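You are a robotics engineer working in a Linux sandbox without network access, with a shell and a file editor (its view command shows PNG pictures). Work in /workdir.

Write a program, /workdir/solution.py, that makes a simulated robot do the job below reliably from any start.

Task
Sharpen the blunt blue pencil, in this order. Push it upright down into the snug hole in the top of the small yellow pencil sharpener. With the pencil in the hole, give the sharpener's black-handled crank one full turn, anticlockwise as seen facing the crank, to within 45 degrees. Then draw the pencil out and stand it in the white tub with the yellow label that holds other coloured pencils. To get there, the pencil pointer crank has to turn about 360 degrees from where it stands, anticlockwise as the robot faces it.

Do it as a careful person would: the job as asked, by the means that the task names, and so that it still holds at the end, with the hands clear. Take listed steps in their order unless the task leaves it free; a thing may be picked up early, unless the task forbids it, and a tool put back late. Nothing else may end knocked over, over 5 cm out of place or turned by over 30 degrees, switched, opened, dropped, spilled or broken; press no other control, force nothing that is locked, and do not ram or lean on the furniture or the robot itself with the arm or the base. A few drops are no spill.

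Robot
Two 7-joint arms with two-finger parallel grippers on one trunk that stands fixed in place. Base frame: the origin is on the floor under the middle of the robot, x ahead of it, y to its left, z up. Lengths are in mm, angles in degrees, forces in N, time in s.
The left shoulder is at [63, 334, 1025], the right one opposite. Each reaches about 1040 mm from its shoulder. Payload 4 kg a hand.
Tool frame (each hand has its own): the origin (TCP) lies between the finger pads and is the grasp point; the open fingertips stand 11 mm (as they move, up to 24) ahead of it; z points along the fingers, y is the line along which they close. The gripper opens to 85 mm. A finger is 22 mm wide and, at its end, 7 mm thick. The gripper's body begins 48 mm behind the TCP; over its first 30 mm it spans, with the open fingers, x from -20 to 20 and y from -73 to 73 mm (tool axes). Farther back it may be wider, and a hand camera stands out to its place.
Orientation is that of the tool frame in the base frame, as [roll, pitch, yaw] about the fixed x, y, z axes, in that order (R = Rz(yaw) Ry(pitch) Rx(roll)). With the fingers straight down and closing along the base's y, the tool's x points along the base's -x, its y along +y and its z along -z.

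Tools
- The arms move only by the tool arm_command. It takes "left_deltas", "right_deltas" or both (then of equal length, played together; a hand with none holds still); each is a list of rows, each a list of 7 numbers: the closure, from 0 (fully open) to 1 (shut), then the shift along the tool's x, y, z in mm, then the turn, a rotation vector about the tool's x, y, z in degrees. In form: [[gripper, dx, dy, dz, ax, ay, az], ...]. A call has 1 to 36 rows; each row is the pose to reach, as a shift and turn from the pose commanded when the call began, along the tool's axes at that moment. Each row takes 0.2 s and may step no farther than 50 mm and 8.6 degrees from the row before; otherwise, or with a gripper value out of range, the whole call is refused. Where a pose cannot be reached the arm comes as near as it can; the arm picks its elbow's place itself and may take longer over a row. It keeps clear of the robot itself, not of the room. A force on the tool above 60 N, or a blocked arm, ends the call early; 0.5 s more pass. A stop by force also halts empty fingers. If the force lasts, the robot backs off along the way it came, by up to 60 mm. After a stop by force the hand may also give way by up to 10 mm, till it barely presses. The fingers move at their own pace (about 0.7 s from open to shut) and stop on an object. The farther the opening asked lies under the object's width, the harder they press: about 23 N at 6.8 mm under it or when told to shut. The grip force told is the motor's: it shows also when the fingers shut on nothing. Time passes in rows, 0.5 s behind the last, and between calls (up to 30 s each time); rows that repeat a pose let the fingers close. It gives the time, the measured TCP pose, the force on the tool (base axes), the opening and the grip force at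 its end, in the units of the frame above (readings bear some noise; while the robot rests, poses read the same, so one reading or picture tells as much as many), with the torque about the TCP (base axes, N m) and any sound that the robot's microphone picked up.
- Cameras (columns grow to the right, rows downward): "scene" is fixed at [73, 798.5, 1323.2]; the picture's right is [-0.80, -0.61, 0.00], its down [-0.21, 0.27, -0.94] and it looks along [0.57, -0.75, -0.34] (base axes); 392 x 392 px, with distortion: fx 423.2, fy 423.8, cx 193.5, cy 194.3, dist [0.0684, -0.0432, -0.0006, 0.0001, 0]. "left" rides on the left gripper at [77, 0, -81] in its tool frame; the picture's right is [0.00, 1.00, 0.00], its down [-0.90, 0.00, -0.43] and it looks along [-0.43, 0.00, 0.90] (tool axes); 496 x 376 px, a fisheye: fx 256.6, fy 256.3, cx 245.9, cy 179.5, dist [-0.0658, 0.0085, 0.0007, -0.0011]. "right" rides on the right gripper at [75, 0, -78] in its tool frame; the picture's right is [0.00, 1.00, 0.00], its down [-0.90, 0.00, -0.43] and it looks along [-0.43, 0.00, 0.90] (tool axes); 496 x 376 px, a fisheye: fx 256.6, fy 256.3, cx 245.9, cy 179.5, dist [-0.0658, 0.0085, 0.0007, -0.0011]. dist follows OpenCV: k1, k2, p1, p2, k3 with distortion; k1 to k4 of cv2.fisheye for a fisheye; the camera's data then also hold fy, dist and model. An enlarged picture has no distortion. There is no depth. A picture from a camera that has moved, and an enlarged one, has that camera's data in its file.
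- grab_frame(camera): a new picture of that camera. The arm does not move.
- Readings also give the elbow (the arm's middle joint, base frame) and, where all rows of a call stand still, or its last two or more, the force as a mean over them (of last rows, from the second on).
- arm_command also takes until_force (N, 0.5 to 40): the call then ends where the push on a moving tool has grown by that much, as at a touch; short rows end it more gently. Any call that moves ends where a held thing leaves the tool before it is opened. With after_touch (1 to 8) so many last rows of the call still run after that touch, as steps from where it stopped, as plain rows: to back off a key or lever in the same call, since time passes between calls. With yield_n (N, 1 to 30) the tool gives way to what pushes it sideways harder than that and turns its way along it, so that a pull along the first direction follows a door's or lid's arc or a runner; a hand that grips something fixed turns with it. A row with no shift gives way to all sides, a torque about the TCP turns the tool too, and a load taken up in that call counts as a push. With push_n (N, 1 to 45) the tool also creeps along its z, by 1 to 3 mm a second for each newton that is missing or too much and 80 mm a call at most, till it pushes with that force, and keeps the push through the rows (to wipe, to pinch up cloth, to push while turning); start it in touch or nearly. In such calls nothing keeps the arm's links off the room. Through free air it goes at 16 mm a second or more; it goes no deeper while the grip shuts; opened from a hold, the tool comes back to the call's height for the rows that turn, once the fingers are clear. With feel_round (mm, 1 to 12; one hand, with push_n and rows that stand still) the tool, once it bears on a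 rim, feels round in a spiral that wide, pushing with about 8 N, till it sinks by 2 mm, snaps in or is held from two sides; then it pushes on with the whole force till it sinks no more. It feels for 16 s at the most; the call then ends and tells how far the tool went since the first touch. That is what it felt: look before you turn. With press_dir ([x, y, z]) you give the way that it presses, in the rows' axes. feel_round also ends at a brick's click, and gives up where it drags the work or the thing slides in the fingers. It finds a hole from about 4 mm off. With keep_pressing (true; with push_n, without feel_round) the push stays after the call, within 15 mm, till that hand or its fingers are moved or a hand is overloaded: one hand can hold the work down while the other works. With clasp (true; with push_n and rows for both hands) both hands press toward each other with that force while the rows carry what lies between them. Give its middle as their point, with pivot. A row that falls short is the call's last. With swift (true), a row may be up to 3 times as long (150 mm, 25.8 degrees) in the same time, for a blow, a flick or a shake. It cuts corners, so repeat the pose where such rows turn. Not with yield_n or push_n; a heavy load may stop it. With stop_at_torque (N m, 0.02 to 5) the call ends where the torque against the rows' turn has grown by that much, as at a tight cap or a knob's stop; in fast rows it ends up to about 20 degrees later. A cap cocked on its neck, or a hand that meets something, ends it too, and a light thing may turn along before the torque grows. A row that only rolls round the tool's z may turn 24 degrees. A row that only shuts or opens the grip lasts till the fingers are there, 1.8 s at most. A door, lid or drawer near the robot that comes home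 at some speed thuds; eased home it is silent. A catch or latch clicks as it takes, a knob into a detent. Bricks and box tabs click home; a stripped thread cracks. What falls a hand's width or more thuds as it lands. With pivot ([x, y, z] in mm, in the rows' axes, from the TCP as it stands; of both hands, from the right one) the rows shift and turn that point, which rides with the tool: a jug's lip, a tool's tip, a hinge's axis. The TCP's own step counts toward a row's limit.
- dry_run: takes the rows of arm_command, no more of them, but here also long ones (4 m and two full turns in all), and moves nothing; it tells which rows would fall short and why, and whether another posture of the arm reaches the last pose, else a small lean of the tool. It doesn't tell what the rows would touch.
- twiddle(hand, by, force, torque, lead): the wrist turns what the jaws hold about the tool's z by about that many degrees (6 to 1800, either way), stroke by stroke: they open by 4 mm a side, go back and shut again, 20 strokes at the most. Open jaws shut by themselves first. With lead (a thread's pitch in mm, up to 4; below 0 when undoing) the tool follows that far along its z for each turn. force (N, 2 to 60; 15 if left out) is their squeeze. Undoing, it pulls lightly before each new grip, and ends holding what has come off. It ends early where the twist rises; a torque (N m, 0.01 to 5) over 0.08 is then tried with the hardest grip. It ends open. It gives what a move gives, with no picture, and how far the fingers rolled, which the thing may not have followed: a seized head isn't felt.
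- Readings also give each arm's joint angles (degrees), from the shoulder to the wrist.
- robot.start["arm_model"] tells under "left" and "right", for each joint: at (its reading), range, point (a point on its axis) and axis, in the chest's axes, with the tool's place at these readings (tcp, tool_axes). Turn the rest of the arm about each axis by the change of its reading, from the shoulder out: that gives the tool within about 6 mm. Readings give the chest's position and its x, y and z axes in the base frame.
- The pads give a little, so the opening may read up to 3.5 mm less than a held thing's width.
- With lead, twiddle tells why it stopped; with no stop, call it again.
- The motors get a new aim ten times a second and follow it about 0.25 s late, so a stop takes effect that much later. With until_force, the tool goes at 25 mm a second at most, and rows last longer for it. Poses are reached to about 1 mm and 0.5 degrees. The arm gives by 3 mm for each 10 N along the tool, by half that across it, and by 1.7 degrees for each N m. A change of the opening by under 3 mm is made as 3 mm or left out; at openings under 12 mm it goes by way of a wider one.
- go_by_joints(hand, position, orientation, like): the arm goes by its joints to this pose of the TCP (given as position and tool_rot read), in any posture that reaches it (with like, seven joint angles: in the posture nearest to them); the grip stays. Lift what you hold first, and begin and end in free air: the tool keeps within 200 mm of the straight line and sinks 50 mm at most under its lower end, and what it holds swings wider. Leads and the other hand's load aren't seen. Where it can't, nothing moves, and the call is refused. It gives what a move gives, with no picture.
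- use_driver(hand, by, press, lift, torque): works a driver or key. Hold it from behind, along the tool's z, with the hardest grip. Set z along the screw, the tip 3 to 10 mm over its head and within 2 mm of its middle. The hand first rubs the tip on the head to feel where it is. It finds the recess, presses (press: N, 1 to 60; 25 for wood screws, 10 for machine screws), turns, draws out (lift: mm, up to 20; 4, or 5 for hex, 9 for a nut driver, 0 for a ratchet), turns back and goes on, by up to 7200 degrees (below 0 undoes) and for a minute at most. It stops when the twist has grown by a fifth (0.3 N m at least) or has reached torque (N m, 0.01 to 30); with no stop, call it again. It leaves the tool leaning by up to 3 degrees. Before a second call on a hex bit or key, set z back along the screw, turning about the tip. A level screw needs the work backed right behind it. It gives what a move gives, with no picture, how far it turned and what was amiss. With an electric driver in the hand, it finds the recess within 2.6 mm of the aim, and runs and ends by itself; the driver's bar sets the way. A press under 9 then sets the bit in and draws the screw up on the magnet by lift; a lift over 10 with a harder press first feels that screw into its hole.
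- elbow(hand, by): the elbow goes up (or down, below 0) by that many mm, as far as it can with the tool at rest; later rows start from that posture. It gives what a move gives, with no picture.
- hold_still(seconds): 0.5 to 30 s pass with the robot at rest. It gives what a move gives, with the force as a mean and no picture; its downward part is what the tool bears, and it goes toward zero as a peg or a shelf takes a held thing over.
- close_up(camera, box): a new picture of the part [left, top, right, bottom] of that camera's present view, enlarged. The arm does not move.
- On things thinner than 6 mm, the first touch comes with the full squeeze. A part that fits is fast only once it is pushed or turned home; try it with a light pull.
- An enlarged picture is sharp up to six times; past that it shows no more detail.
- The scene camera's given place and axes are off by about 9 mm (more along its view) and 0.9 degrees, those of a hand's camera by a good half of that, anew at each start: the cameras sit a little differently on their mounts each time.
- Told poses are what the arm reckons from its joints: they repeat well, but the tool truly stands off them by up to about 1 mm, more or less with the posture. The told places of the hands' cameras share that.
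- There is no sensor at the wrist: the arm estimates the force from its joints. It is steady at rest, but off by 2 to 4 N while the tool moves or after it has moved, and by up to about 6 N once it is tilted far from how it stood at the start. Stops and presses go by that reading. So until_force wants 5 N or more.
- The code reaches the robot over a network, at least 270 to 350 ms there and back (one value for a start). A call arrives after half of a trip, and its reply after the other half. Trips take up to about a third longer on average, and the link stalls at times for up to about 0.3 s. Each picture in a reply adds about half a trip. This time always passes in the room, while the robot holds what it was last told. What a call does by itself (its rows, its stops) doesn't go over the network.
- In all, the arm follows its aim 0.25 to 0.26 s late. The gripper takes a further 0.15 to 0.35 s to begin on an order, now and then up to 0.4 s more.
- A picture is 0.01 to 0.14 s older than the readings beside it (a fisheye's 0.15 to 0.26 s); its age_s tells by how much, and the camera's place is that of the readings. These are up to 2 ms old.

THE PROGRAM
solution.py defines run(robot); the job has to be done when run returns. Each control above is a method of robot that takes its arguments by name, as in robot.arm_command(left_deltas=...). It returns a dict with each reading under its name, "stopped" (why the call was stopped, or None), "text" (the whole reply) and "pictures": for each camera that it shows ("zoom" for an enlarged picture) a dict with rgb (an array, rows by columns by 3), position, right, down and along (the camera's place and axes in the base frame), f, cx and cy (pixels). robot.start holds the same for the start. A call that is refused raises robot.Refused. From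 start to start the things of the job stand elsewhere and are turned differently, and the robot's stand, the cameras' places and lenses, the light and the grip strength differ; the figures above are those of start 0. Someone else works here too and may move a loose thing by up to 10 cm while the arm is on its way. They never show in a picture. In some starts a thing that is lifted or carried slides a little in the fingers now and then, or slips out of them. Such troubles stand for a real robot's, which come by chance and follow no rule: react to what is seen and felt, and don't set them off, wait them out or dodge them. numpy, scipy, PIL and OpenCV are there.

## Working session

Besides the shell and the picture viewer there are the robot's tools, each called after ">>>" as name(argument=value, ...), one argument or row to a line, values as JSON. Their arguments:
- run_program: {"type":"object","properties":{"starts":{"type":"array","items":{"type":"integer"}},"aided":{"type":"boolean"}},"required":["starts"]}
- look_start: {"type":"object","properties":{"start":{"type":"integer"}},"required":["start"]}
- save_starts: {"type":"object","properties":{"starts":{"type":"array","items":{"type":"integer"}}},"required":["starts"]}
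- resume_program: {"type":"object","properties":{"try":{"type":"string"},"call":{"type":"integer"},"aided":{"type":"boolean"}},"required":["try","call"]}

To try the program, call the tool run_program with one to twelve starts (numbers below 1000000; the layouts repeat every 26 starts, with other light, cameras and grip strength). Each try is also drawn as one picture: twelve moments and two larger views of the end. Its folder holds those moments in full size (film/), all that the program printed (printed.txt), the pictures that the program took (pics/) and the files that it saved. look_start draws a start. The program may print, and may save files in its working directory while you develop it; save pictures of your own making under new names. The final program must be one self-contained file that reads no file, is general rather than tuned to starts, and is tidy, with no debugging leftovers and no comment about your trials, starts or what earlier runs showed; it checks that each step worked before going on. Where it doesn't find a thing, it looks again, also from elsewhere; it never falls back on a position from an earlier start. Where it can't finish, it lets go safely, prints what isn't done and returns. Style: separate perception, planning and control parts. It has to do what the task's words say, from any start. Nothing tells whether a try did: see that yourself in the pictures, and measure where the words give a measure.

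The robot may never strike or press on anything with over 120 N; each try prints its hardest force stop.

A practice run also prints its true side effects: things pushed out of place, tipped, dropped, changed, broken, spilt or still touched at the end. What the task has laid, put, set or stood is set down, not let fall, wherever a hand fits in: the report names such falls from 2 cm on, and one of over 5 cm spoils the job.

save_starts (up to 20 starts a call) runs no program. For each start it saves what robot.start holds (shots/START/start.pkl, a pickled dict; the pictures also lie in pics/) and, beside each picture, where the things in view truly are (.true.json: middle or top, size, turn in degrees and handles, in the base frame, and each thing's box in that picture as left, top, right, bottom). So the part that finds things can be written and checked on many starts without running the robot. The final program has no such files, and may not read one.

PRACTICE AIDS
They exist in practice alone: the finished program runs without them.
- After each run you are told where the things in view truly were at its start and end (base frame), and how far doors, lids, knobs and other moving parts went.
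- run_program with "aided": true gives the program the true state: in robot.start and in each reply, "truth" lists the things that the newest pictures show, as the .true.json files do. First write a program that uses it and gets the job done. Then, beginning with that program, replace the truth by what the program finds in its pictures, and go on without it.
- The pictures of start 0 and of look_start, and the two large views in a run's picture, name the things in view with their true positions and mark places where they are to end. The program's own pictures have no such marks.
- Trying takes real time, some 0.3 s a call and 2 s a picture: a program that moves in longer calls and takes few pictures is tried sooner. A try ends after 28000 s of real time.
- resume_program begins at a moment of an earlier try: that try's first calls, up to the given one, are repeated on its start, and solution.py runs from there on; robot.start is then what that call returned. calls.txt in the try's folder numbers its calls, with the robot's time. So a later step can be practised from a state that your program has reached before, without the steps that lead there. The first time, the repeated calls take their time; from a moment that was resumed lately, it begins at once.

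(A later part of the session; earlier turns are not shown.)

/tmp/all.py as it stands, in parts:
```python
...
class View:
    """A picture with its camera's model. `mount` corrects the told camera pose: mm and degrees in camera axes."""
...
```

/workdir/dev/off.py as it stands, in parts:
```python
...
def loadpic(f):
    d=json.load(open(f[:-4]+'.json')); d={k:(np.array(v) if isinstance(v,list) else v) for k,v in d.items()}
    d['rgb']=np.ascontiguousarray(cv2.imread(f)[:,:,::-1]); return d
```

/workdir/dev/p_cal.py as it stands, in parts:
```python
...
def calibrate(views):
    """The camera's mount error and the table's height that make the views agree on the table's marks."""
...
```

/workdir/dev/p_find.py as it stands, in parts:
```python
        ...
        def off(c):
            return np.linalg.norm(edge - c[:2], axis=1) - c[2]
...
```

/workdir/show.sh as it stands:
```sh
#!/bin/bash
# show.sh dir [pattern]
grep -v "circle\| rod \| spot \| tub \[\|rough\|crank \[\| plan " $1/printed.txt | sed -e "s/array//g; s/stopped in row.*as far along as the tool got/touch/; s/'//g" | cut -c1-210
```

```bash
cd /workdir && ls runs | tail -20; ./show.sh runs/012_start12 | head -120
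```

```text
003_start0
004_start0
005_start0
006_start0
007_start0
008_start12
008_start16
008_start2
008_start21
008_start23
008_start25
008_start3
008_start7
009_start0
010_start0
011_start0
012_start12
012_start18
012_start24
012_start9
   16.3 cal [  1.05   2.58   6.73  -0.14  -0.23   0.05 779.96] 1181 1990 0.45 [340, 290, 264, 361, 376, 359]
   20.6 JOINTS left [27.8  2.2 39.1 94.7 -7.2 59.1 13.3] [-7.47  2.75  1.5  93.56 -4.47 59.04 10.39]
   41.7 cal [  2.75   1.14   0.43  -0.32   0.67   0.14 780.78] 53 916 0.33 [147, 123, 172, 125, 203, 146]
   45.9 JOINTS right [52.1  2.8 65.4 95.1 -9.6 59.5 16. ] [-8.51  2.81  0.37 93.52 -4.39 59.02 10.34]
   59.4 TUB [ 551.51 -366.87  895.37] | true {centre: [553.0, -364.0, 838.0], tilt: 0, foot_top_z: [780.0, 895.0]}
   74.5 HOLE [619.7  -52.17 904.78] | true {top: [620.0, -50.0, 865.0]}
   74.5 STANDING None | true {centre: [700.0, 285.0, 783.0], tilt: 90, foot_top_z: [780.0, 787.0]}
   74.5 CRANK -0.32 0.0 | true {centre: [548.0, -50.0, 887.0], now: 0.0}
   74.5 pick left [699.96 304.5  805.42] [ 0.  0. -1.]
   80.2 LYING Rod(a=([700.99, 368.06, 784.12]), b=([700.87, 198.06, 784.12])) | true {centre: [700.0, 285.0, 783.0], tilt: 90, foot_top_z: [780.0, 787.0]}
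   89.0 stop left touch [700.3 303.7 804.4] [-0.9, -1.0, 0.6]
   90.4 touch [700.5 303.7 804.4] [700.94 303.06 805.42]
   93.6 width 8.0
   93.6 pinched Rod(a=([-105. ,    0. ,   21.3]), b=([65. ,  0. , 21.3]))
  101.0 stop left stopped in row 5 (left hand): the held thing left the tool; the commanded pose is now the measured one [682.  277.9 947.7] [-0.2, 0.3, -0.3]
Trouble: the left hand was stopped on its way
  121.5 TUB [ 551.23 -366.83  895.37] | true {centre: [553.0, -364.0, 838.0], tilt: 0, foot_top_z: [780.0, 895.0]}
  136.7 HOLE [619.7  -52.17 904.78] | true {top: [620.0, -50.0, 865.0]}
  136.7 STANDING None | true {centre: [690.0, 275.0, 783.0], tilt: 90, foot_top_z: [780.0, 787.0]}
  136.7 CRANK -0.46 -0.14 | true {centre: [548.0, -50.0, 887.0], now: 0.0}
  141.6 JOINTS right [-50.1   5.2 -45.   92.6   1.3  58.6   5.8] [-8.51  2.81  0.37 93.52 -4.39 59.02 10.34]
  148.5 pick left [689.82 295.21 805.42] [ 0.  0. -1.]
  154.0 LYING Rod(a=([687.26, 358.94, 784.12]), b=([694.72, 189.11, 784.12])) | true {centre: [690.0, 275.0, 783.0], tilt: 90, foot_top_z: [780.0, 787.0]}
  162.9 stop left touch [690.7 294.5 804.1] [-0.9, -0.8, 1.5]
  164.2 touch [690.9 294.4 804.2] [690.11 294.   805.42]
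  167.7 width 8.0
  167.7 pinched Rod(a=([-105. ,    0. ,   21.3]), b=([65. ,  0. , 21.3]))
  192.2 HELD [-1.17 -1.01 31.54] [-0.01  0.    1.  ] [-1.42  0.17  0.65] | true {centre: [619.0, -51.0, 1022.0], tilt: 0, foot_top_z: [937.0, 1107.0]}
  201.2 HELD [ 0.13  0.24 17.86] [-0. -0.  1.] [-0.42  0.64  1.12] | true {centre: [620.0, -51.0, 1008.0], tilt: 0, foot_top_z: [923.0, 1093.0]}
  209.1 stop left touch [611.9 -33.2 968.9] [1.3, -1.2, 1.9]
  210.5 DEPTH 41.44 | true {centre: [620.0, -50.0, 950.0], tilt: 1, foot_top_z: [865.0, 1035.0]}
  222.4 JOINTS left [100.8  -5.  106.6  94.8   2.2  59.    6.5] [-7.47  2.75  1.5  93.56 -4.47 59.04 10.39]
  243.6 HOLE [619.7  -52.17 904.78] | true {top: [620.0, -50.0, 865.0]}
  243.6 STANDING Rod(a=([619.35, -51.57, 912.08]), b=([ 618.89,  -51.3 , 1034.6 ])) | true {centre: [619.0, -50.0, 950.0], tilt: 0, foot_top_z: [865.0, 1035.0]}
  243.6 CRANK -0.41 -0.09 | true {centre: [548.0, -50.0, 887.0], now: 0.0}
  248.7 TUB [ 551.17 -366.73  895.37] | true {centre: [553.0, -364.0, 838.0], tilt: 0, foot_top_z: [780.0, 895.0]}
  248.7 cranking right [526.49 -52.57 898.48] [ 0.64  0.   -0.77]
  267.4 crank 44.55 26.0 [-0.6, -1.4, 1.5] [-0.16 -0.44 -0.18]
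  273.3 crank 133.83 21.2 [1.5, 9.7, 2.9] [-0.16  5.81  2.26]
  279.5 crank 223.12 26.4 [-2.2, 3.3, 3.0] [-0.11  0.02  0.46]
  285.4 crank 312.4 21.6 [1.0, 5.8, -13.3] [-0.81  0.75 -8.89]
  291.0 crank 362.0 26.0 [-0.9, 1.2, 1.3] [-0.59 -0.47  0.42]
  313.8 HOLE [619.7  -52.17 904.78] | true {top: [620.0, -50.0, 865.0]}
  313.8 STANDING Rod(a=([618.03, -51.47, 911.73]), b=([ 617.71,  -51.55, 1035.1 ])) | true {centre: [619.0, -50.0, 950.0], tilt: 0, foot_top_z: [865.0, 1035.0]}
  313.8 CRANK -3.69 356.64 | true {centre: [548.0, -53.0, 887.0], now: 355.8}
  328.1 width 8.0
  337.8 stop right stopped in row 13 (right hand): the held thing left the tool; the commanded pose is now the measured one [ 539.9 -253.1 1136.1] [-0.3, 1.5, 1.6]
Trouble: the right hand was stopped on its way
  348.0 JOINTS left [108.8  -3.4 117.1  94.8  -0.9  59.2   9.2] [-7.38  2.89  1.55 93.35 -4.41 59.31 10.32]
  358.4 JOINTS right [18.7  2.1 29.2 94.7 -6.6 58.6 12.5] [-8.51  2.81  0.37 93.52 -4.39 59.02 10.34]
  364.4 TUB [ 551.33 -366.47  895.37] | true {centre: [553.0, -364.0, 838.0], tilt: 0, foot_top_z: [780.0, 895.0]}
  379.6 HOLE [619.7  -52.17 904.78] | true {top: [620.0, -50.0, 865.0]}
  379.6 STANDING None | true {centre: [405.0, -254.0, 3.0], tilt: 90, foot_top_z: [-2.0, 9.0]}
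  379.6 CRANK -4.65 355.68 | true {centre: [548.0, -53.0, 887.0], now: 355.8}
  384.6 JOINTS right [-37.9   4.2 -31.1  92.6  -1.3  59.    7.9] [-8.51  2.81  0.37 93.52 -4.39 59.02 10.34]
Trouble: the pencil was not found
  441.1 TUB [ 551.39 -366.53  895.37] | true {centre: [553.0, -364.0, 838.0], tilt: 0, foot_top_z: [780.0, 895.0]}
  456.1 HOLE [619.7  -52.17 904.78] | true {top: [620.0, -50.0, 865.0]}
  456.1 STANDING None | true {centre: [405.0, -254.0, 3.0], tilt: 90, foot_top_z: [-2.0, 9.0]}
  456.1 CRANK -4.72 355.6 | true {centre: [548.0, -53.0, 887.0], now: 355.8}
  461.1 JOINTS right [-36.    4.  -29.2  92.8  -1.4  58.8   7.8] [-8.51  2.81  0.37 93.52 -4.39 59.02 10.34]
Trouble: the pencil was not found
  518.0 TUB [ 551.35 -366.71  895.37] | true {centre: [553.0, -364.0, 838.0], tilt: 0, foot_top_z: [780.0, 895.0]}
  533.1 HOLE [619.7  -52.17 904.78] | true {top: [620.0, -50.0, 865.0]}
  533.1 STANDING None | true {centre: [405.0, -254.0, 3.0], tilt: 90, foot_top_z: [-2.0, 9.0]}
  533.1 CRANK -4.8 355.53 | true {centre: [548.0, -53.0, 887.0], now: 355.8}
  538.1 JOINTS right [-34.6   3.9 -27.4  93.   -1.8  58.6   8.5] [-8.51  2.81  0.37 93.52 -4.39 59.02 10.34]
Trouble: the pencil was not found
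  594.9 TUB [ 550.96 -366.75  895.37] | true {centre: [553.0, -364.0, 838.0], tilt: 0, foot_top_z: [780.0, 895.0]}
  610.1 HOLE [619.7  -52.17 904.78] | true {top: [620.0, -50.0, 865.0]}
  610.1 STANDING None | true {centre: [405.0, -254.0, 3.0], tilt: 90, foot_top_z: [-2.0, 9.0]}
  610.1 CRANK -4.47 355.86 | true {centre: [548.0, -53.0, 887.0], now: 355.8}
  615.1 JOINTS right [-35.1   3.8 -27.8  93.   -2.   58.6   8.4] [-8.51  2.81  0.37 93.52 -4.39 59.02 10.34]
Trouble: the pencil was not found
  671.7 TUB [ 551.51 -366.66  895.37] | true {centre: [553.0, -364.0, 838.0], tilt: 0, foot_top_z: [780.0, 895.0]}
  686.9 HOLE [619.7  -52.17 904.78] | true {top: [620.0, -50.0, 865.0]}
  686.9 STANDING None | true {centre: [405.0, -254.0, 3.0], tilt: 90, foot_top_z: [-2.0, 9.0]}
  686.9 CRANK -4.73 355.6 | true {centre: [548.0, -53.0, 887.0], now: 355.8}
  691.9 JOINTS right [-34.2   4.  -27.3  92.8  -1.4  58.8   7.9] [-8.51  2.81  0.37 93.52 -4.39 59.02 10.34]
Trouble: the pencil was not found
  748.8 TUB [ 551.35 -366.77  895.37] | true {centre: [553.0, -364.0, 838.0], tilt: 0, foot_top_z: [780.0, 895.0]}
  763.9 HOLE [619.7  -52.17 904.78] | true {top: [620.0, -50.0, 865.0]}
  763.9 STANDING None | true {centre: [405.0, -254.0, 3.0], tilt: 90, foot_top_z: [-2.0, 9.0]}
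  763.9 CRANK -4.78 355.54 | true {centre: [548.0, -53.0, 887.0], now: 355.8}
Trouble: the pencil was not found
Not done: standing the pencil in the tub.
```

```bash
cd /workdir && ls runs/012_start18 runs/012_start18/film; cat runs/012_start18/calls.txt | cut -c1-150 | head -200
```

```text
runs/012_start18:
calls.txt
film
film.png
pics
printed.txt
solution.py

runs/012_start18/film:
00_0s.png
01_21s.png
02_41s.png
03_69s.png
04_85s.png
05_102s.png
06_132s.png
07_159s.png
08_193s.png
09_243s.png
10_288s.png
11_328s.png
1 0.3 s dry_run
2 3.5 s arm_command
3 3.9 s grab_frame
4 4.5 s dry_run
5 8.6 s arm_command
6 8.9 s grab_frame
7 9.5 s dry_run
8 12.8 s arm_command
9 13.1 s grab_frame
10 13.7 s dry_run
11 17.0 s arm_command
12 17.4 s grab_frame
13 18.5 s dry_run
14 21.4 s arm_command
15 25.2 s go_by_joints
16 26.6 s hold_still
17 27.0 s dry_run
18 30.2 s arm_command
19 30.6 s grab_frame
20 31.3 s dry_run
21 35.4 s arm_command
22 35.8 s grab_frame
23 36.4 s dry_run
24 39.6 s arm_command
25 40.0 s grab_frame
26 40.6 s dry_run
27 43.9 s arm_command
28 44.3 s grab_frame
29 45.6 s dry_run
30 48.5 s arm_command
31 52.4 s go_by_joints
32 53.7 s hold_still
33 59.9 s dry_run
34 62.8 s arm_command
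35 63.2 s grab_frame
36 64.2 s close_up
37 64.8 s dry_run
38 69.2 s arm_command
39 69.6 s close_up
40 70.2 s dry_run
41 74.7 s arm_command
42 75.1 s close_up
43 75.6 s close_up
44 76.2 s dry_run
45 79.6 s arm_command
46 80.0 s close_up
47 80.5 s close_up
48 81.3 s dry_run
49 85.4 s arm_command
50 85.8 s grab_frame
51 88.0 s arm_command
52 90.9 s arm_command
53 94.8 s arm_command
54 96.2 s hold_still
55 98.1 s arm_command
56 99.5 s arm_command
57 99.9 s grab_frame
58 102.4 s arm_command
59 105.3 s arm_command
60 105.7 s dry_run
61 112.8 s arm_command
62 116.2 s arm_command
63 116.6 s dry_run
64 118.9 s arm_command
65 119.3 s close_up
66 119.9 s dry_run
67 123.7 s arm_command
68 124.1 s close_up
69 132.3 s arm_command
70 134.3 s arm_command
71 135.7 s hold_still
72 137.2 s arm_command
73 140.1 s arm_command
74 142.7 s arm_command
75 143.2 s dry_run
76 148.5 s arm_command
77 153.2 s go_by_joints
78 154.6 s hold_still
79 155.0 s dry_run
80 159.5 s arm_command
81 159.8 s close_up
82 160.4 s dry_run
83 164.9 s arm_command
84 165.3 s close_up
85 165.8 s close_up
86 166.4 s dry_run
87 170.0 s arm_command
88 170.3 s close_up
89 170.9 s close_up
90 171.6 s dry_run
91 175.7 s arm_command
92 176.1 s grab_frame
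93 176.9 s close_up
94 177.9 s dry_run
95 183.0 s arm_command
96 184.7 s arm_command
97 186.5 s arm_command
98 189.4 s arm_command
99 191.4 s arm_command
100 192.9 s arm_command
101 195.6 s arm_command
102 197.1 s arm_command
103 201.5 s arm_command
104 203.6 s arm_command
105 208.1 s arm_command
106 209.6 s arm_command
107 214.0 s arm_command
108 216.8 s arm_command
109 219.7 s arm_command
110 222.5 s arm_command
111 224.4 s arm_command
112 224.8 s dry_run
113 228.0 s arm_command
114 228.4 s close_up
115 228.9 s dry_run
116 237.9 s arm_command
117 238.2 s close_up
118 238.8 s close_up
119 239.3 s dry_run
120 242.8 s arm_command
121 243.1 s close_up
122 243.7 s close_up
123 244.4 s dry_run
124 248.7 s arm_command
125 250.4 s arm_command
126 253.3 s arm_command
127 255.0 s arm_command
128 258.7 s arm_command
129 261.1 s arm_command
130 261.6 s dry_run
131 268.2 s arm_command
132 268.6 s grab_frame
133 269.5 s dry_run
134 273.1 s arm_command
135 273.5 s grab_frame
136 274.4 s dry_run
137 278.1 s arm_command
138 278.4 s grab_frame
139 279.4 s dry_run
140 283.0 s arm_command
141 283.4 s grab_frame
142 284.3 s dry_run
143 288.2 s arm_command
144 288.5 s grab_frame
145 289.4 s close_up
146 290.1 s dry_run
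147 292.4 s arm_command
148 297.3 s arm_command
149 297.6 s grab_frame
150 301.9 s arm_command
151 305.2 s arm_command
152 306.6 s hold_still
153 306.9 s grab_frame
154 311.3 s arm_command
155 312.8 s arm_command
156 315.7 s arm_command
157 317.6 s arm_command
158 318.0 s dry_run
159 320.8 s arm_command
160 321.2 s grab_frame
161 322.1 s close_up
162 323.6 s hold_still
163 325.0 s hold_still
164 325.4 s dry_run
165 328.3 s arm_command
```

```bash
cd /workdir && ./show.sh runs/012_start9 | head -80; ./show.sh runs/012_start24 | head -80; cat dev/off.py; ls runs/012_start12/pics | head -30
```

```text
    0.0 dry left left hand would fall short: row 6, 7, 8, 9, 10, 11 (row 6: joint 6, 7 at its end (1 is at the shoulder); short by 12.0 mm and 111.0 degrees; another posture of the arm reaches the last pose) [ 
    0.0 dry left left hand would fall short: row 6, 7, 8, 9, 10, 11 (row 6: joint 6, 7 at its end (1 is at the shoulder); short by 13.0 mm and 122.0 degrees; another posture of the arm reaches the last pose) [ 
    0.0 dry left left hand would fall short: row 6, 7, 8, 9, 10, 11 (row 6: joint 6, 7 at its end (1 is at the shoulder); short by 15.0 mm and 149.0 degrees; another posture of the arm reaches the last pose) [ 
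    0.0 dry left left hand would fall short: row 6, 7, 8, 9, 10, 11 (row 6: joint 6, 7 at its end (1 is at the shoulder); short by 12.0 mm and 114.0 degrees; another posture of the arm reaches the last pose) [ 
    0.0 JOINTS left [ -21.     4.9   26.4   78.2   -2.2   97.4 -132.9] [  6.95  24.07  -1.93  69.51   0.79  86.43 171.  ]
   31.3 cal [ -2.64   0.05  -9.52   0.04  -0.12   0.08 779.38] 772 1527 0.48 [216, 208, 228, 271, 279, 325]
   35.6 JOINTS left [45.   2.4 57.3 95.1 -8.3 59.1 14.7] [-7.73  2.75  1.22 93.55 -4.46 59.04 10.39]
   56.0 cal [ -3.15   3.06  -1.29  -0.14   0.1    0.1  779.21] 51 1061 0.45 [170, 144, 185, 163, 187, 212]
   67.7 TUB [ 537.14 -298.14  894.3 ] | true {centre: [535.0, -297.0, 838.0], tilt: 0, foot_top_z: [780.0, 895.0]}
   82.4 HOLE [622.78  -1.2  903.81] | true {top: [620.0, 0.0, 865.0]}
   82.4 STANDING None | true {centre: [700.0, 335.0, 783.0], tilt: 90, foot_top_z: [780.0, 787.0]}
   82.4 CRANK 0.25 0.0 | true {centre: [548.0, 0.0, 887.0], now: 0.0}
   82.4 pick left [699.88 354.92 804.35] [ 0.  0. -1.]
   88.0 LYING Rod(a=([699.51, 418.62, 783.05]), b=([699.23, 248.62, 783.05])) | true {centre: [700.0, 335.0, 783.0], tilt: 90, foot_top_z: [780.0, 787.0]}
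   96.5 stop left touch [698.  354.1 804.3] [-0.7, -1.0, -0.4]
   97.8 touch [698.2 354.1 804.3] [699.4  353.62 804.35]
  101.2 width 6.8
  101.2 pinched Rod(a=([-105.5,    0. ,   21.3]), b=([64.5,  0. , 21.3]))
  123.6 HELD [ 3.29  0.04 32.42] [ 0.01 -0.01  1.  ] [ 2.77 -0.46 -0.58] | true {centre: [623.0, 0.0, 1022.0], tilt: 0, foot_top_z: [937.0, 1107.0]}
  132.3 HELD [ 0.11 -0.13 18.18] [0. 0. 1.] [-0.71 -0.88 -0.88] | true {centre: [620.0, 0.0, 1008.0], tilt: 0, foot_top_z: [923.0, 1093.0]}
  140.4 stop left touch [609.3  19.  969.7] [3.0, 1.6, 0.7]
  141.7 DEPTH 38.63 | true {centre: [619.0, 0.0, 950.0], tilt: 0, foot_top_z: [865.0, 1035.0]}
  153.7 JOINTS left [ 68.1   8.5  89.   95.4 -18.9  61.5  24.5] [-7.73  2.75  1.22 93.55 -4.46 59.04 10.39]
  173.8 HOLE [622.78  -1.2  903.81] | true {top: [620.0, 0.0, 865.0]}
  173.8 STANDING Rod(a=([622.84,  -0.53, 911.16]), b=([ 623.13,   -0.61, 1034.79])) | true {centre: [619.0, 1.0, 950.0], tilt: 0, foot_top_z: [865.0, 1035.0]}
  173.8 CRANK -0.45 -0.7 | true {centre: [548.0, 0.0, 887.0], now: 0.0}
  185.2 TUB [ 536.8  -298.42  894.3 ] | true {centre: [535.0, -297.0, 838.0], tilt: 0, foot_top_z: [780.0, 895.0]}
  185.2 cranking right [528.95  -1.21 896.89] [ 0.77 -0.   -0.64]
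  185.2 dry right right hand would fall short: row 12, 13, 14, 15, 16, 17, 18, 19, 20, 21, 22, 23, 24, 25 (row 12: the arm would meet the robots body; short by 25.0 mm and 7.0 degrees; another posture of the ar
  206.4 crank 44.02 26.0 [-1.0, 0.5, -0.2] [ 0.93 -0.25  0.51]
  212.2 crank 133.45 21.2 [-6.5, -1.9, 5.8] [ 0.43 -3.78  3.48]
  218.6 crank 222.88 26.4 [-2.0, 2.6, 0.0] [ 0.46 -0.18  1.25]
  224.4 crank 312.32 22.0 [-4.0, 0.7, -8.7] [ 0.67 -0.8  -1.07]
  229.4 crank 362.0 26.8 [-3.3, -0.1, -0.8] [ 0.34 -0.71  0.61]
  241.8 dry right right hand would fall short: row 12 (row 12: joint 1, 6 at its end (1 is at the shoulder); short by 7.0 mm and 3.0 degrees; another posture of the arm reaches the last pose) [-111.9  -24.4 -12
  241.8 dry right right hand would fall short: row 12 (row 12: joint 1, 6 at its end (1 is at the shoulder); short by 19.0 mm and 4.0 degrees; another posture of the arm reaches the last pose) [-111.9  -24.4 -1
  241.8 dry right right hand would fall short: row 12 (row 12: joint 1, 6 at its end (1 is at the shoulder); short by 38.0 mm and 4.0 degrees; another posture of the arm reaches the last pose) [-111.9  -24.4 -1
  254.1 HOLE [622.78  -1.2  903.81] | true {top: [620.0, 0.0, 865.0]}
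  254.1 STANDING Rod(a=([620.44,  -0.22, 910.41]), b=([ 620.92,   -0.28, 1034.48])) | true {centre: [619.0, 1.0, 950.0], tilt: 0, foot_top_z: [865.0, 1035.0]}
  254.1 CRANK 0.96 360.72 | true {centre: [548.0, 0.0, 887.0], now: 360.8}
  265.3 width 8.0
  277.1 TUB [ 536.83 -298.12  894.3 ] | true {centre: [535.0, -297.0, 838.0], tilt: 0, foot_top_z: [780.0, 895.0]}
  277.1 standing [ 544.65 -299.78  783.3 ] [-0.37  0.08  0.93] [ 0.21 -0.46 -0.87]
  295.2 stop right touch [ 542.3 -296.8  946.5] [-2.5, 2.1, -0.1]
  296.5 FLOOR True 0.41 | true {centre: [544.0, -300.0, 869.0], tilt: 0, foot_top_z: [784.0, 954.0]}
  311.5 TUB [ 538.13 -298.33  894.3 ] | true {centre: [536.0, -297.0, 838.0], tilt: 0, foot_top_z: [780.0, 895.0]}
The pencil is sharpened and stands in the tub.
   16.3 cal [  1.24  -1.56   4.33   0.24   0.21   0.03 779.38] 548 1414 0.48 [180, 188, 218, 230, 279, 319]
   20.6 JOINTS left [33.   2.3 44.5 94.6 -7.4 59.4 13.5] [-7.4   2.74  1.59 93.55 -4.48 59.04 10.41]
   41.6 cal [  4.19  -1.45 -10.24   0.16   0.56   0.55 779.88] 301 1086 0.46 [176, 170, 185, 161, 174, 220]
   46.0 JOINTS right [19.7  2.2 30.  94.2 -6.1 59.3 12. ] [-8.32  2.81  0.53 93.49 -4.39 59.04 10.29]
   60.0 TUB [ 672.1  -113.46  894.63] | true {centre: [672.0, -112.0, 838.0], tilt: 0, foot_top_z: [780.0, 895.0]}
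   74.5 HOLE [671.3   -0.88 905.14] | true {top: [670.0, 0.0, 865.0]}
   74.5 STANDING None | true {centre: [750.0, 335.0, 783.0], tilt: 90, foot_top_z: [780.0, 787.0]}
   74.5 CRANK -0.53 0.0 | true {centre: [598.0, 0.0, 887.0], now: 0.0}
   74.5 pick left [749.72 355.06 804.68] [ 0.  0. -1.]
   80.3 LYING Rod(a=([750.23, 418.21, 783.38]), b=([749.69, 248.21, 783.38])) | true {centre: [750.0, 335.0, 783.0], tilt: 90, foot_top_z: [780.0, 787.0]}
   89.3 stop left touch [750.6 353.3 803.9] [0.9, -1.2, 0.2]
   90.6 touch [750.8 353.3 804. ] [750.03 353.21 804.68]
   94.1 width 8.2
   94.1 pinched None
  100.8 pick left [750.03 353.21 804.68] [ 0.  0. -1.]
  103.3 LYING Rod(a=([751.49, 478.74, 783.38]), b=([749.9 , 308.74, 783.38])) | true {centre: [751.0, 394.0, 783.0], tilt: 90, foot_top_z: [780.0, 787.0]}
  103.3 pick left [750.88 413.74 804.68] [ 0.  0. -1.]
  106.6 LYING Rod(a=([751.  , 477.68, 783.38]), b=([749.36, 307.69, 783.38])) | true {centre: [751.0, 394.0, 783.0], tilt: 90, foot_top_z: [780.0, 787.0]}
  115.3 stop left touch [750.1 412.8 804.1] [1.4, -0.5, 1.4]
  116.6 touch [750.2 412.8 804.1] [750.38 412.68 804.68]
  120.2 width 8.2
  120.2 pinched Rod(a=([-104.5,    0. ,   21.3]), b=([65.5,  0. , 21.3]))
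  133.5 stop left stopped in row 31 (left hand): the held thing left the tool; the commanded pose is now the measured one [ 599.2  133.2 1040.9] [-0.4, -2.1, 0.3]
Trouble: the left hand was stopped on its way
  152.1 stop left clock: 152.1
left_position: [523.2, 367.2, 1123.4]
left_tool_rot: [-173.3, -30.8, -0.7]
left_contact_force: [1.2, -1.1, -1.1]
left_wrist_torque: [-0.1, -0.04, 0.14]
left_width: 85.3
left_finger_force: 0.1
left_joint angles: [21.5, -1.1, 21.9, 101.7, -171.4, -48.8, 175.5]
left_elbow: [57.0, 338.0, 14 [ 523.2  367.2 1123.4] [1.2, -1.1, -1.1]
Trouble: the left hand was stopped on its way
  157.2 TUB [ 671.95 -113.34  894.63] | true {centre: [672.0, -112.0, 838.0], tilt: 0, foot_top_z: [780.0, 895.0]}
  171.7 HOLE [671.3   -0.88 905.14] | true {top: [670.0, 0.0, 865.0]}
  171.7 STANDING None | true {centre: [696.0, 64.0, 783.0], tilt: 90, foot_top_z: [780.0, 787.0]}
  171.7 CRANK -0.73 -0.19 | true {centre: [598.0, 0.0, 887.0], now: 0.0}
  191.2 pick left [645.33  97.18 804.22] [-0.1  -0.18 -0.98]
  191.2 dry left left hand would fall short: row 11, 12, 13, 14 (row 11: joint 7 at its end (1 is at the shoulder); short by 12.0 mm and 147.0 degrees; another posture of the arm reaches the last pose) [  74.7 
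  191.2 dry left left hand would fall short: row 11, 12, 13, 14 (row 11: joint 7 at its end (1 is at the shoulder); short by 15.0 mm and 148.0 degrees; another posture of the arm reaches the last pose) [  74.7 
  191.2 dry left left hand would fall short: row 11, 12, 13, 14 (row 11: joint 7 at its end (1 is at the shoulder); short by 20.0 mm and 149.0 degrees; another posture of the arm reaches the last pose) [  74.7 
  191.2 dry left left hand would fall short: row 11, 12, 13, 14 (row 11: joint 7 at its end (1 is at the shoulder); short by 8.0 mm and 149.0 degrees; another posture of the arm reaches the last pose) [  74.7  
  191.2 JOINTS left [  74.7   16.1   95.2   97.9  149.6  -54.5 -151.9] [ 17.61  52.05   4.66  48.23 164.62 -83.19  17.23]
  204.4 LYING Rod(a=([623.47, 106.1 , 783.38]), b=([770.91,  21.47, 783.38])) | true {centre: [696.0, 64.0, 783.0], tilt: 90, foot_top_z: [780.0, 787.0]}
  213.0 stop left touch [648.   97.  806.8] [1.2, -0.6, 1.0]
  214.3 touch [648.2  97.  806.8] [647.36  97.49 804.22]
  217.8 width 7.1
  217.8 pinched Rod(a=([-144.32,    0.  ,   21.3 ]), b=([25.68,  0.  , 21.3 ]))
  244.2 HELD [ 2.51 -1.94 32.73] [0. 0. 1.] [ 2.46 -2.3   0.96] | true {centre: [672.0, -2.0, 1023.0], tilt: 180, foot_top_z: [938.0, 1108.0]}
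  253.8 HELD [ 0.69  0.63 17.55] [-0. -0.  1.] [-0.23 -0.21  0.14] | true {centre: [670.0, 0.0, 1008.0], tilt: 180, foot_top_z: [923.0, 1093.0]}
  261.8 stop left touch [ 659.1   20.2 1008.3] [-1.0, -2.1, 0.8]
  263.2 DEPTH 40.86 | true {centre: [670.0, 0.0, 950.0], tilt: 180, foot_top_z: [865.0, 1035.0]}
  276.3 JOINTS left [ 101.   -27.9   77.2   94.9 -142.1  -69.   153.6] [-7.4   2.74  1.59 93.55 -4.48 59.04 10.41]
  301.8 HOLE [671.3   -0.88 905.14] | true {top: [670.0, 0.0, 865.0]}
  301.8 STANDING Rod(a=([672.04,   0.84, 911.61]), b=([ 672.27,    0.96, 1033.9 ])) | true {centre: [670.0, 1.0, 950.0], tilt: 180, foot_top_z: [865.0, 1035.0]}
  301.8 CRANK -0.81 -0.28 | true {centre: [598.0, 0.0, 887.0], now: 0.0}
  306.2 TUB [ 672.2  -113.25  894.63] | true {centre: [672.0, -112.0, 838.0], tilt: 0, foot_top_z: [780.0, 895.0]}
  306.2 cranking right [577.47  -1.08 898.23] [ 0.77 -0.   -0.64]
  325.6 crank 44.39 25.8 [-0.6, -1.3, -0.5] [ 1.59 -0.74 -0.43]
  331.5 crank 133.72 21.8 [-1.0, 5.0, 5.3] [1.48 5.53 7.06]
  337.8 crank 223.04 26.5 [0.8, -0.2, 0.4] [ 1.67 -0.75  0.51]
  343.7 crank 312.37 22.1 [-1.2, -4.0, -13.3] [ 1.09 -2.13 -6.96]
  348.8 crank 362.0 26.5 [0.1, -2.4, 0.8] [ 1.23 -0.81 -0.33]
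  369.1 HOLE [671.3   -0.88 905.14] | true {top: [670.0, 0.0, 865.0]}
  369.1 STANDING Rod(a=([671.98,   0.98, 911.42]), b=([ 672.22,    1.11, 1033.85])) | true {centre: [670.0, 1.0, 950.0], tilt: 180, foot_top_z: [865.0, 1035.0]}
  369.1 CRANK -2.29 358.25 | true {centre: [598.0, -1.0, 887.0], now: 358.5}
  380.1 width 8.2
  390.3 TUB [ 672.19 -113.08  894.63] | true {centre: [672.0, -112.0, 838.0], tilt: 0, foot_top_z: [780.0, 895.0]}
  390.3 standing [ 677.54 -107.14  783.63] [-0.25 -0.28  0.93] [ 0.29  0.41 -0.87]
  408.4 stop right touch [ 676.8 -111.3  945.2] [-0.1, -2.1, 1.0]
  409.8 FLOOR True -1.23 | true {centre: [678.0, -110.0, 869.0], tilt: 180, foot_top_z: [784.0, 954.0]}
  424.1 TUB [ 672.07 -112.12  894.63] | true {centre: [672.0, -111.0, 838.0], tilt: 0, foot_top_z: [780.0, 895.0]}
The pencil is sharpened and stands in the tub.
import json,glob,cv2,numpy as np,os
from collections import namedtuple
from itertools import combinations
from scipy.optimize import least_squares
from scipy.spatial.transform import Rotation
def loadpic(f):
    d=json.load(open(f[:-4]+'.json')); d={k:(np.array(v) if isinstance(v,list) else v) for k,v in d.items()}
    d['rgb']=np.ascontiguousarray(cv2.imread(f)[:,:,::-1]); return d
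000_left.json
000_left.png
000_right.json
000_right.png
000_scene.json
000_scene.png
003_left.json
003_left.png
007_left.json
007_left.png
010_left.json
010_left.png
014_left.json
014_left.png
023_right.json
023_right.png
026_right.json
026_right.png
030_right.json
030_right.png
034_right.json
034_right.png
043_right.json
043_right.png
044_zoom.json
044_zoom.png
048_zoom.json
048_zoom.png
052_zoom.json
052_zoom.png
```

```bash
cd /workdir && python3 dev/mont.py /tmp/m.jpg 4 496 runs/012_start12/pics/0{03,07,10,14}_left.png runs/012_start12/pics/0{23,26,30,34}_right.png; cat dev/mont.py; cat dev/t6.py | head -50
```

```text
import sys,cv2,numpy as np
out,cols,size=sys.argv[1],int(sys.argv[2]),int(sys.argv[3])
ims=[]
for f in sys.argv[4:]:
    im=cv2.imread(f)
    if im is None: print('missing',f); continue
    k=size/max(im.shape[:2]); im=cv2.resize(im,None,fx=k,fy=k,interpolation=cv2.INTER_AREA if k<1 else cv2.INTER_CUBIC)
    c=np.zeros((size,size,3),np.uint8); c[:im.shape[0],:im.shape[1]]=im[:size,:size]
    cv2.putText(c,'/'.join(f.split('/')[-2:])[-34:],(3,14),0,.45,(0,0,255),1); ims.append(c)
while len(ims)%cols: ims.append(np.zeros((size,size,3),np.uint8))
cv2.imwrite(out,np.vstack([np.hstack(ims[i:i+cols]) for i in range(0,len(ims),cols)]))
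exec(open('dev/off.py').read())
for f in ('p_const','p_geom','p_view','p_cal','p_find'): exec(open(f'dev/{f}.py').read())
import sys,time,pickle
np.set_printoptions(suppress=True,precision=2,linewidth=200)
DBG=lambda *a:None
def ring_votes(rgb,radius,gap):
    blue=np.log(cv2.GaussianBlur(rgb[...,2],(0,0),0.7)+30); pale=is_pale(rgb)
    votes=np.zeros_like(blue)
    for heading in np.arange(0,360,7.5):
        def at(image,r):
            x,y,_=r*level(heading); return np.roll(image,(-round(x),-round(y)),axis=(0,1))
        ridge=at(blue,radius)-np.maximum(at(blue,radius-gap),at(blue,radius+gap))
        votes+=np.clip(ridge/0.06,-0.5,1)*at(pale,radius)
    return votes/48
def spot_tub(view,table):
    grid=plane_grid(view,table+TUB_HEIGHT,1.5); rgb=view.colours(grid)
    s=ring_votes(rgb,54.8/1.5,6/1.5)*share_within(is_pale(rgb),50/1.5)
    return grid,s
if not os.path.exists('/tmp/cal.pkl'):
    C={}
    for r in sorted(glob.glob('runs/008_*')):
        if not os.path.exists(r+'/truth.json'): continue
        for side in('left','right'):
            fs=sorted(glob.glob(f'{r}/pics/*_{side}.png'))[1:5]
            C[r,side]=(fs,)+calibrate([View(loadpic(f)) for f in fs])
    pickle.dump(C,open('/tmp/cal.pkl','wb'))
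C=pickle.load(open('/tmp/cal.pkl','rb'))
for (r,side),(fs,m,z) in C.items():
    T=json.load(open(r+'/truth.json')); out=[]
    for f in fs:
        t=time.time(); g,s=spot_tub(View(loadpic(f),m),z); near=np.linalg.norm(g[...,:2]-T['tub'],axis=-1)<10; far=np.linalg.norm(g[...,:2]-T['tub'],axis=-1)>20
        out.append('%.2f/%.2f'%(s[near].max() if near.any() else -1,s[far].max()))
    print(r,side,T['tub'],T['hole'],out,'%.2f'%(time.time()-t))
```

View /tmp/m.jpg

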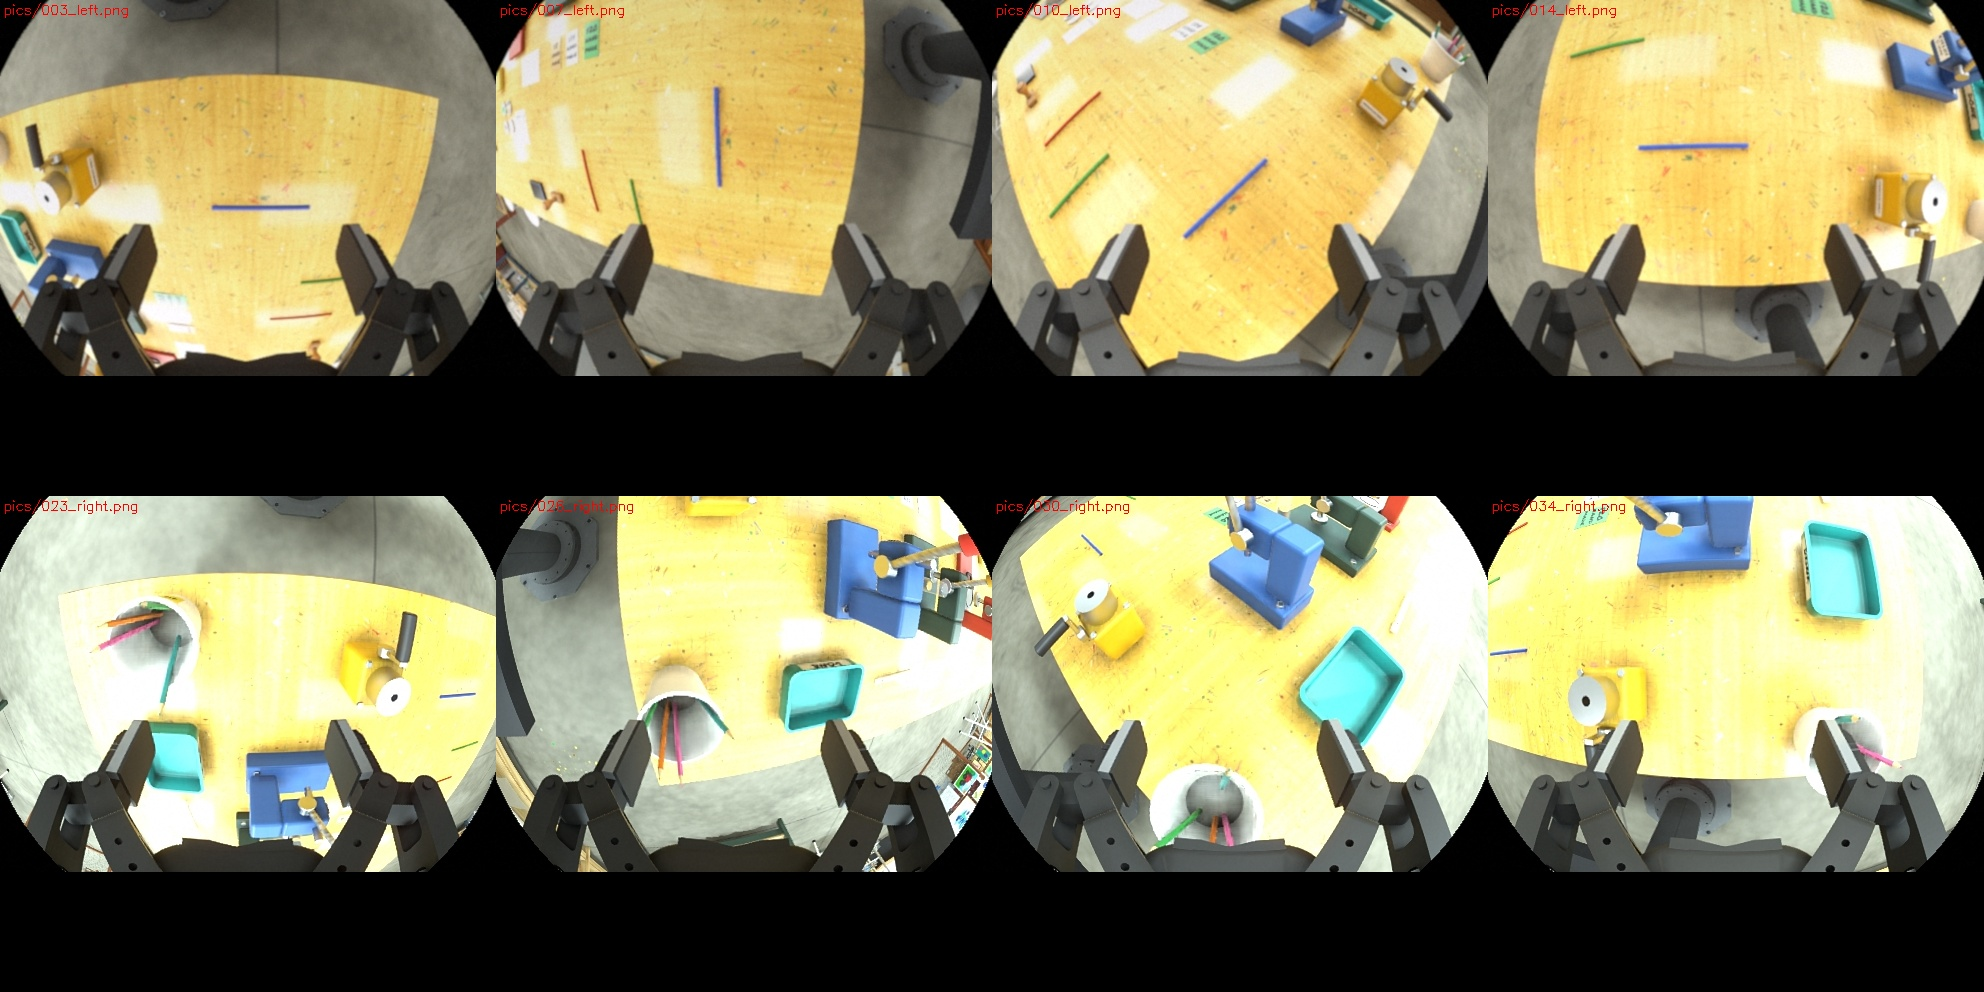

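```bash
cd /workdir && cat > dev/t7.py <<'EOF'
exec(open('dev/off.py').read())
for f in ('p_const','p_geom','p_view','p_cal','p_find'): exec(open(f'dev/{f}.py').read())
import sys,time,pickle
np.set_printoptions(suppress=True,precision=2,linewidth=200)
out=[]
DBG=lambda *a:out.append(a)
def mk(mode):
    def matched_spots(views):
        sift = cv2.SIFT_create(contrastThreshold=0.01, enable_precise_upscale=True)
        found = []
        for view in views:
            grey = cv2.cvtColor(view.rgb, cv2.COLOR_RGB2GRAY)
            bright = cv2.erode((cv2.blur(grey, (5, 5)) > 70).astype(np.uint8), np.ones((7, 7)))
            im={'grey':grey,'blue':np.ascontiguousarray(view.rgb[...,2]),'mean':view.rgb.mean(axis=2).astype(np.uint8),'gb':view.rgb[...,1:].mean(axis=2).astype(np.uint8)}[mode]
            found.append(sift.detectAndCompute(im, bright))
        pairs = []
        for i, j in combinations(range(len(views)), 2):
            (keys_i, looks_i), (keys_j, looks_j) = found[i], found[j]
            good = [a for a, b in cv2.BFMatcher().knnMatch(looks_i, looks_j, k=2) if a.distance < 0.85 * b.distance]
            pairs.append((i, j, np.array([keys_i[m.queryIdx].pt for m in good]), np.array([keys_j[m.trainIdx].pt for m in good])))
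        return pairs
    return matched_spots
for r in sorted(glob.glob('runs/012_*'))+sorted(glob.glob('runs/008_*'))[:4]:
    for side in('left','right'):
        fs=sorted(glob.glob(f'{r}/pics/*_{side}.png'))[1:5]
        if len(fs)<4: continue
        for mode in('grey','blue','gb'):
            matched_spots=mk(mode); out.clear()
            calibrate([View(loadpic(f)) for f in fs]); print(r[5:],side,mode,*out[-1][1:5])
EOF
python3 dev/t7.py
```

```text
012_start12 left grey [  1.05   2.58   6.73  -0.14  -0.23   0.05 779.96] 1181 1990 0.45
012_start12 left blue [  0.94   2.71   6.56  -0.13  -0.22   0.07 779.99] 1133 1997 0.46
012_start12 left gb [  1.11   2.77   6.66  -0.12  -0.24   0.02 780.07] 1270 2178 0.45
012_start12 right grey [  2.75   1.14   0.43  -0.32   0.67   0.14 780.78] 53 916 0.33
012_start12 right blue [  2.73   0.91   0.34  -0.34   0.66   0.18 780.14] 837 1906 0.39
012_start12 right gb [  2.98   0.63   0.12  -0.37   0.63   0.16 779.78] 333 1297 0.37
012_start18 left grey [  5.22   3.25  -2.2   -0.64   0.21   0.38 779.9 ] 494 1237 0.49
012_start18 left blue [  5.38   3.37  -2.32  -0.63   0.18   0.37 780.01] 424 1171 0.55
012_start18 left gb [  4.96   3.08  -2.42  -0.67   0.24   0.38 779.92] 498 1280 0.51
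012_start18 right grey [  5.8    1.03  -3.18  -0.4    0.08   0.03 779.5 ] 332 1218 0.53
012_start18 right blue [  6.1    1.11  -2.88  -0.38   0.04   0.01 779.34] 713 1712 0.48
012_start18 right gb [  5.9    0.98  -3.15  -0.4    0.06  -0.02 779.29] 584 1498 0.45
012_start24 left grey [  1.24  -1.56   4.33   0.24   0.21   0.03 779.38] 548 1414 0.48
012_start24 left blue [  1.44  -1.44   4.6    0.25   0.18  -0.03 779.59] 563 1411 0.48
012_start24 left gb [  1.41  -1.33   4.28   0.26   0.19   0.   779.54] 629 1544 0.53
012_start24 right grey [  4.19  -1.45 -10.24   0.16   0.56   0.55 779.88] 301 1086 0.46
012_start24 right blue [  4.16  -1.38 -10.36   0.16   0.55   0.6  780.06] 683 1539 0.45
012_start24 right gb [  4.36  -1.57 -10.04   0.14   0.53   0.55 779.95] 553 1431 0.48
012_start9 left grey [ -2.64   0.05  -9.52   0.04  -0.12   0.08 779.38] 772 1527 0.48
012_start9 left blue [ -2.66  -0.32  -9.34  -0.02  -0.12   0.03 779.44] 968 1921 0.49
012_start9 left gb [ -2.79  -0.33  -9.38  -0.02  -0.1    0.06 779.4 ] 1000 1937 0.48
012_start9 right grey [ -3.15   3.06  -1.29  -0.14   0.1    0.1  779.21] 51 1061 0.45
012_start9 right blue [ -3.36   3.28  -1.03  -0.08   0.13   0.04 777.98] 314 1383 0.51
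012_start9 right gb [ -3.78   3.35  -1.07  -0.06   0.18   0.12 778.09] 126 1216 0.44
008_start12 left grey [  1.01   2.43   6.64  -0.16  -0.22   0.03 779.87] 1225 2003 0.42
008_start12 left blue [  1.03   2.6    6.55  -0.14  -0.22   0.01 779.91] 1093 1940 0.45
008_start12 left gb [  1.09   2.49   6.58  -0.16  -0.23  -0.01 780.08] 1251 2128 0.43
008_start12 right grey [  3.52   0.9    1.32  -0.3    0.57   0.11 779.82] 80 931 0.41
008_start12 right blue [  2.79   0.68   1.41  -0.35   0.67   0.19 779.66] 805 1886 0.39
008_start12 right gb [  2.83   0.88   1.23  -0.33   0.66   0.2  779.81] 344 1289 0.35
008_start16 left grey [ -2.24   1.49   7.37  -0.29   0.03  -0.31 780.61] 1412 2291 0.43
008_start16 left blue [ -1.96   1.54   7.4   -0.29  -0.02  -0.25 780.49] 1042 1857 0.45
008_start16 left gb [ -2.04   1.55   7.4   -0.28   0.    -0.3  780.56] 1298 2184 0.45
008_start16 right grey [ -1.86  -3.54   6.27   0.43  -0.39  -0.23 779.96] 819 1662 0.43
008_start16 right blue [ -1.79  -3.68   6.44   0.41  -0.41  -0.23 780.08] 706 1489 0.43
008_start16 right gb [ -1.79  -3.68   6.36   0.41  -0.41  -0.21 780.03] 885 1798 0.43
008_start2 left grey [  1.    -4.13   0.34  -0.18  -0.15   0.46 779.59] 1271 2152 0.42
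008_start2 left blue [  1.43  -4.01   0.36  -0.16  -0.21   0.47 779.58] 1131 2008 0.44
008_start2 left gb [  1.12  -4.26   0.19  -0.2   -0.17   0.48 779.56] 1263 2207 0.42
008_start2 right grey [ -0.77  -3.03  -6.97   0.43  -0.19  -0.3  780.63] 553 1534 0.37
008_start2 right blue [ -1.19  -2.97  -7.27   0.43  -0.13  -0.26 780.77] 979 1952 0.4
008_start2 right gb [ -1.2   -2.95  -7.26   0.43  -0.14  -0.29 780.66] 825 1851 0.37
008_start21 left grey [ -6.15   2.39  -3.37   0.08   0.17   0.05 779.52] 773 1615 0.45
008_start21 left blue [ -6.44   2.41  -3.46   0.08   0.2    0.   779.44] 954 1722 0.46
008_start21 left gb [ -6.41   2.23  -3.43   0.06   0.2    0.   779.46] 962 1849 0.45
008_start21 right grey [ -4.03   4.28  14.68  -0.13   0.47  -0.25 780.03] 464 1379 0.44
008_start21 right blue [ -4.1    4.58  14.64  -0.09   0.47  -0.22 779.94] 784 1752 0.41
008_start21 right gb [ -4.04   4.45  14.65  -0.11   0.47  -0.23 779.93] 766 1763 0.39
```

```bash
cd /workdir && for r in 012_start12 012_start18 012_start24 012_start9; do grep "spot spot_tub" runs/$r/printed.txt | head -8 | tr '\n' ';' | cut -c1-600; echo; done; F=""; for r in 012_start12 012_start18 012_start24 012_start9; do F="$F $(ls runs/$r/pics/*_right.png | sed -n 6p)"; done; for r in 012_start12 012_start18 012_start24 012_start9; do F="$F $(ls runs/$r/pics/*_zoom.png | sed -n 1p)"; done; python3 dev/mont.py /tmp/m.jpg 4 496 $F
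```

```text
   51.3 spot spot_tub 1.66 [ 549.23 -365.92  895.37];   59.4 spot spot_tub 1.59 [ 552.89 -367.71  895.37];  121.5 spot spot_tub 1.16 [ 553.15 -366.85  895.37];  248.7 spot spot_tub 1.32 [ 552.7  -366.99  895.37];  364.4 spot spot_tub 1.18 [ 552.44 -366.45  895.37];  441.1 spot spot_tub 1.2 [ 552.28 -367.01  895.37];  518.0 spot spot_tub 1.21 [ 552.33 -366.76  895.37];  594.9 spot spot_tub 1.04 [ 552.42 -366.38  895.37];

   53.7 spot spot_tub 1.61 [ 732.12 -498.98  894.7 ];   62.8 spot spot_tub 2.73 [ 734.61 -500.54  894.7 ];  175.7 spot spot_tub 1.5 [ 734.3  -500.21  894.7 ];  268.2 spot spot_tub 0.93 [ 734.6  -500.68  894.7 ];  273.1 spot spot_tub 1.41 [ 733.61 -499.36  894.7 ];  278.1 spot spot_tub 0.94 [ 336.84 -676.16  894.7 ];  283.0 spot spot_tub 1.42 [ 733.85 -500.82  894.7 ];  288.2 spot spot_tub 1.81 [ 734.9  -501.31  894.7 ];

   49.8 spot spot_tub 2.91 [ 673.24 -114.78  894.63];   60.0 spot spot_tub 2.9 [ 672.8  -113.64  894.63];  157.2 spot spot_tub 2.92 [ 672.4  -113.04  894.63];  306.2 spot spot_tub 2.84 [ 672.58 -114.08  894.63];  390.3 spot spot_tub 2.62 [ 671.41 -113.79  894.63];  399.9 spot spot_tub 2.22 [ 673.6  -114.87  894.63];  409.8 spot spot_tub 1.51 [ 673.28 -111.7   894.63];  424.1 spot spot_tub 2.87 [ 671.29 -112.27  894.63];

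   60.0 spot spot_tub 1.73 [ 539.11 -296.64  894.3 ];   67.7 spot spot_tub 1.31 [ 540.17 -299.87  894.3 ];  178.7 spot spot_tub 0.8 [ 538.42 -298.3   894.3 ];  182.0 spot spot_tub 1.06 [ 537.19 -298.37  894.3 ];  185.2 spot spot_tub 1.95 [ 538.14 -300.08  894.3 ];  277.1 spot spot_tub 1.4 [ 537.27 -300.65  894.3 ];  287.3 spot spot_tub 1.3 [ 537.63 -299.28  894.3 ];  296.5 spot spot_tub 1.11 [ 535.69 -299.73  894.3 ];
```

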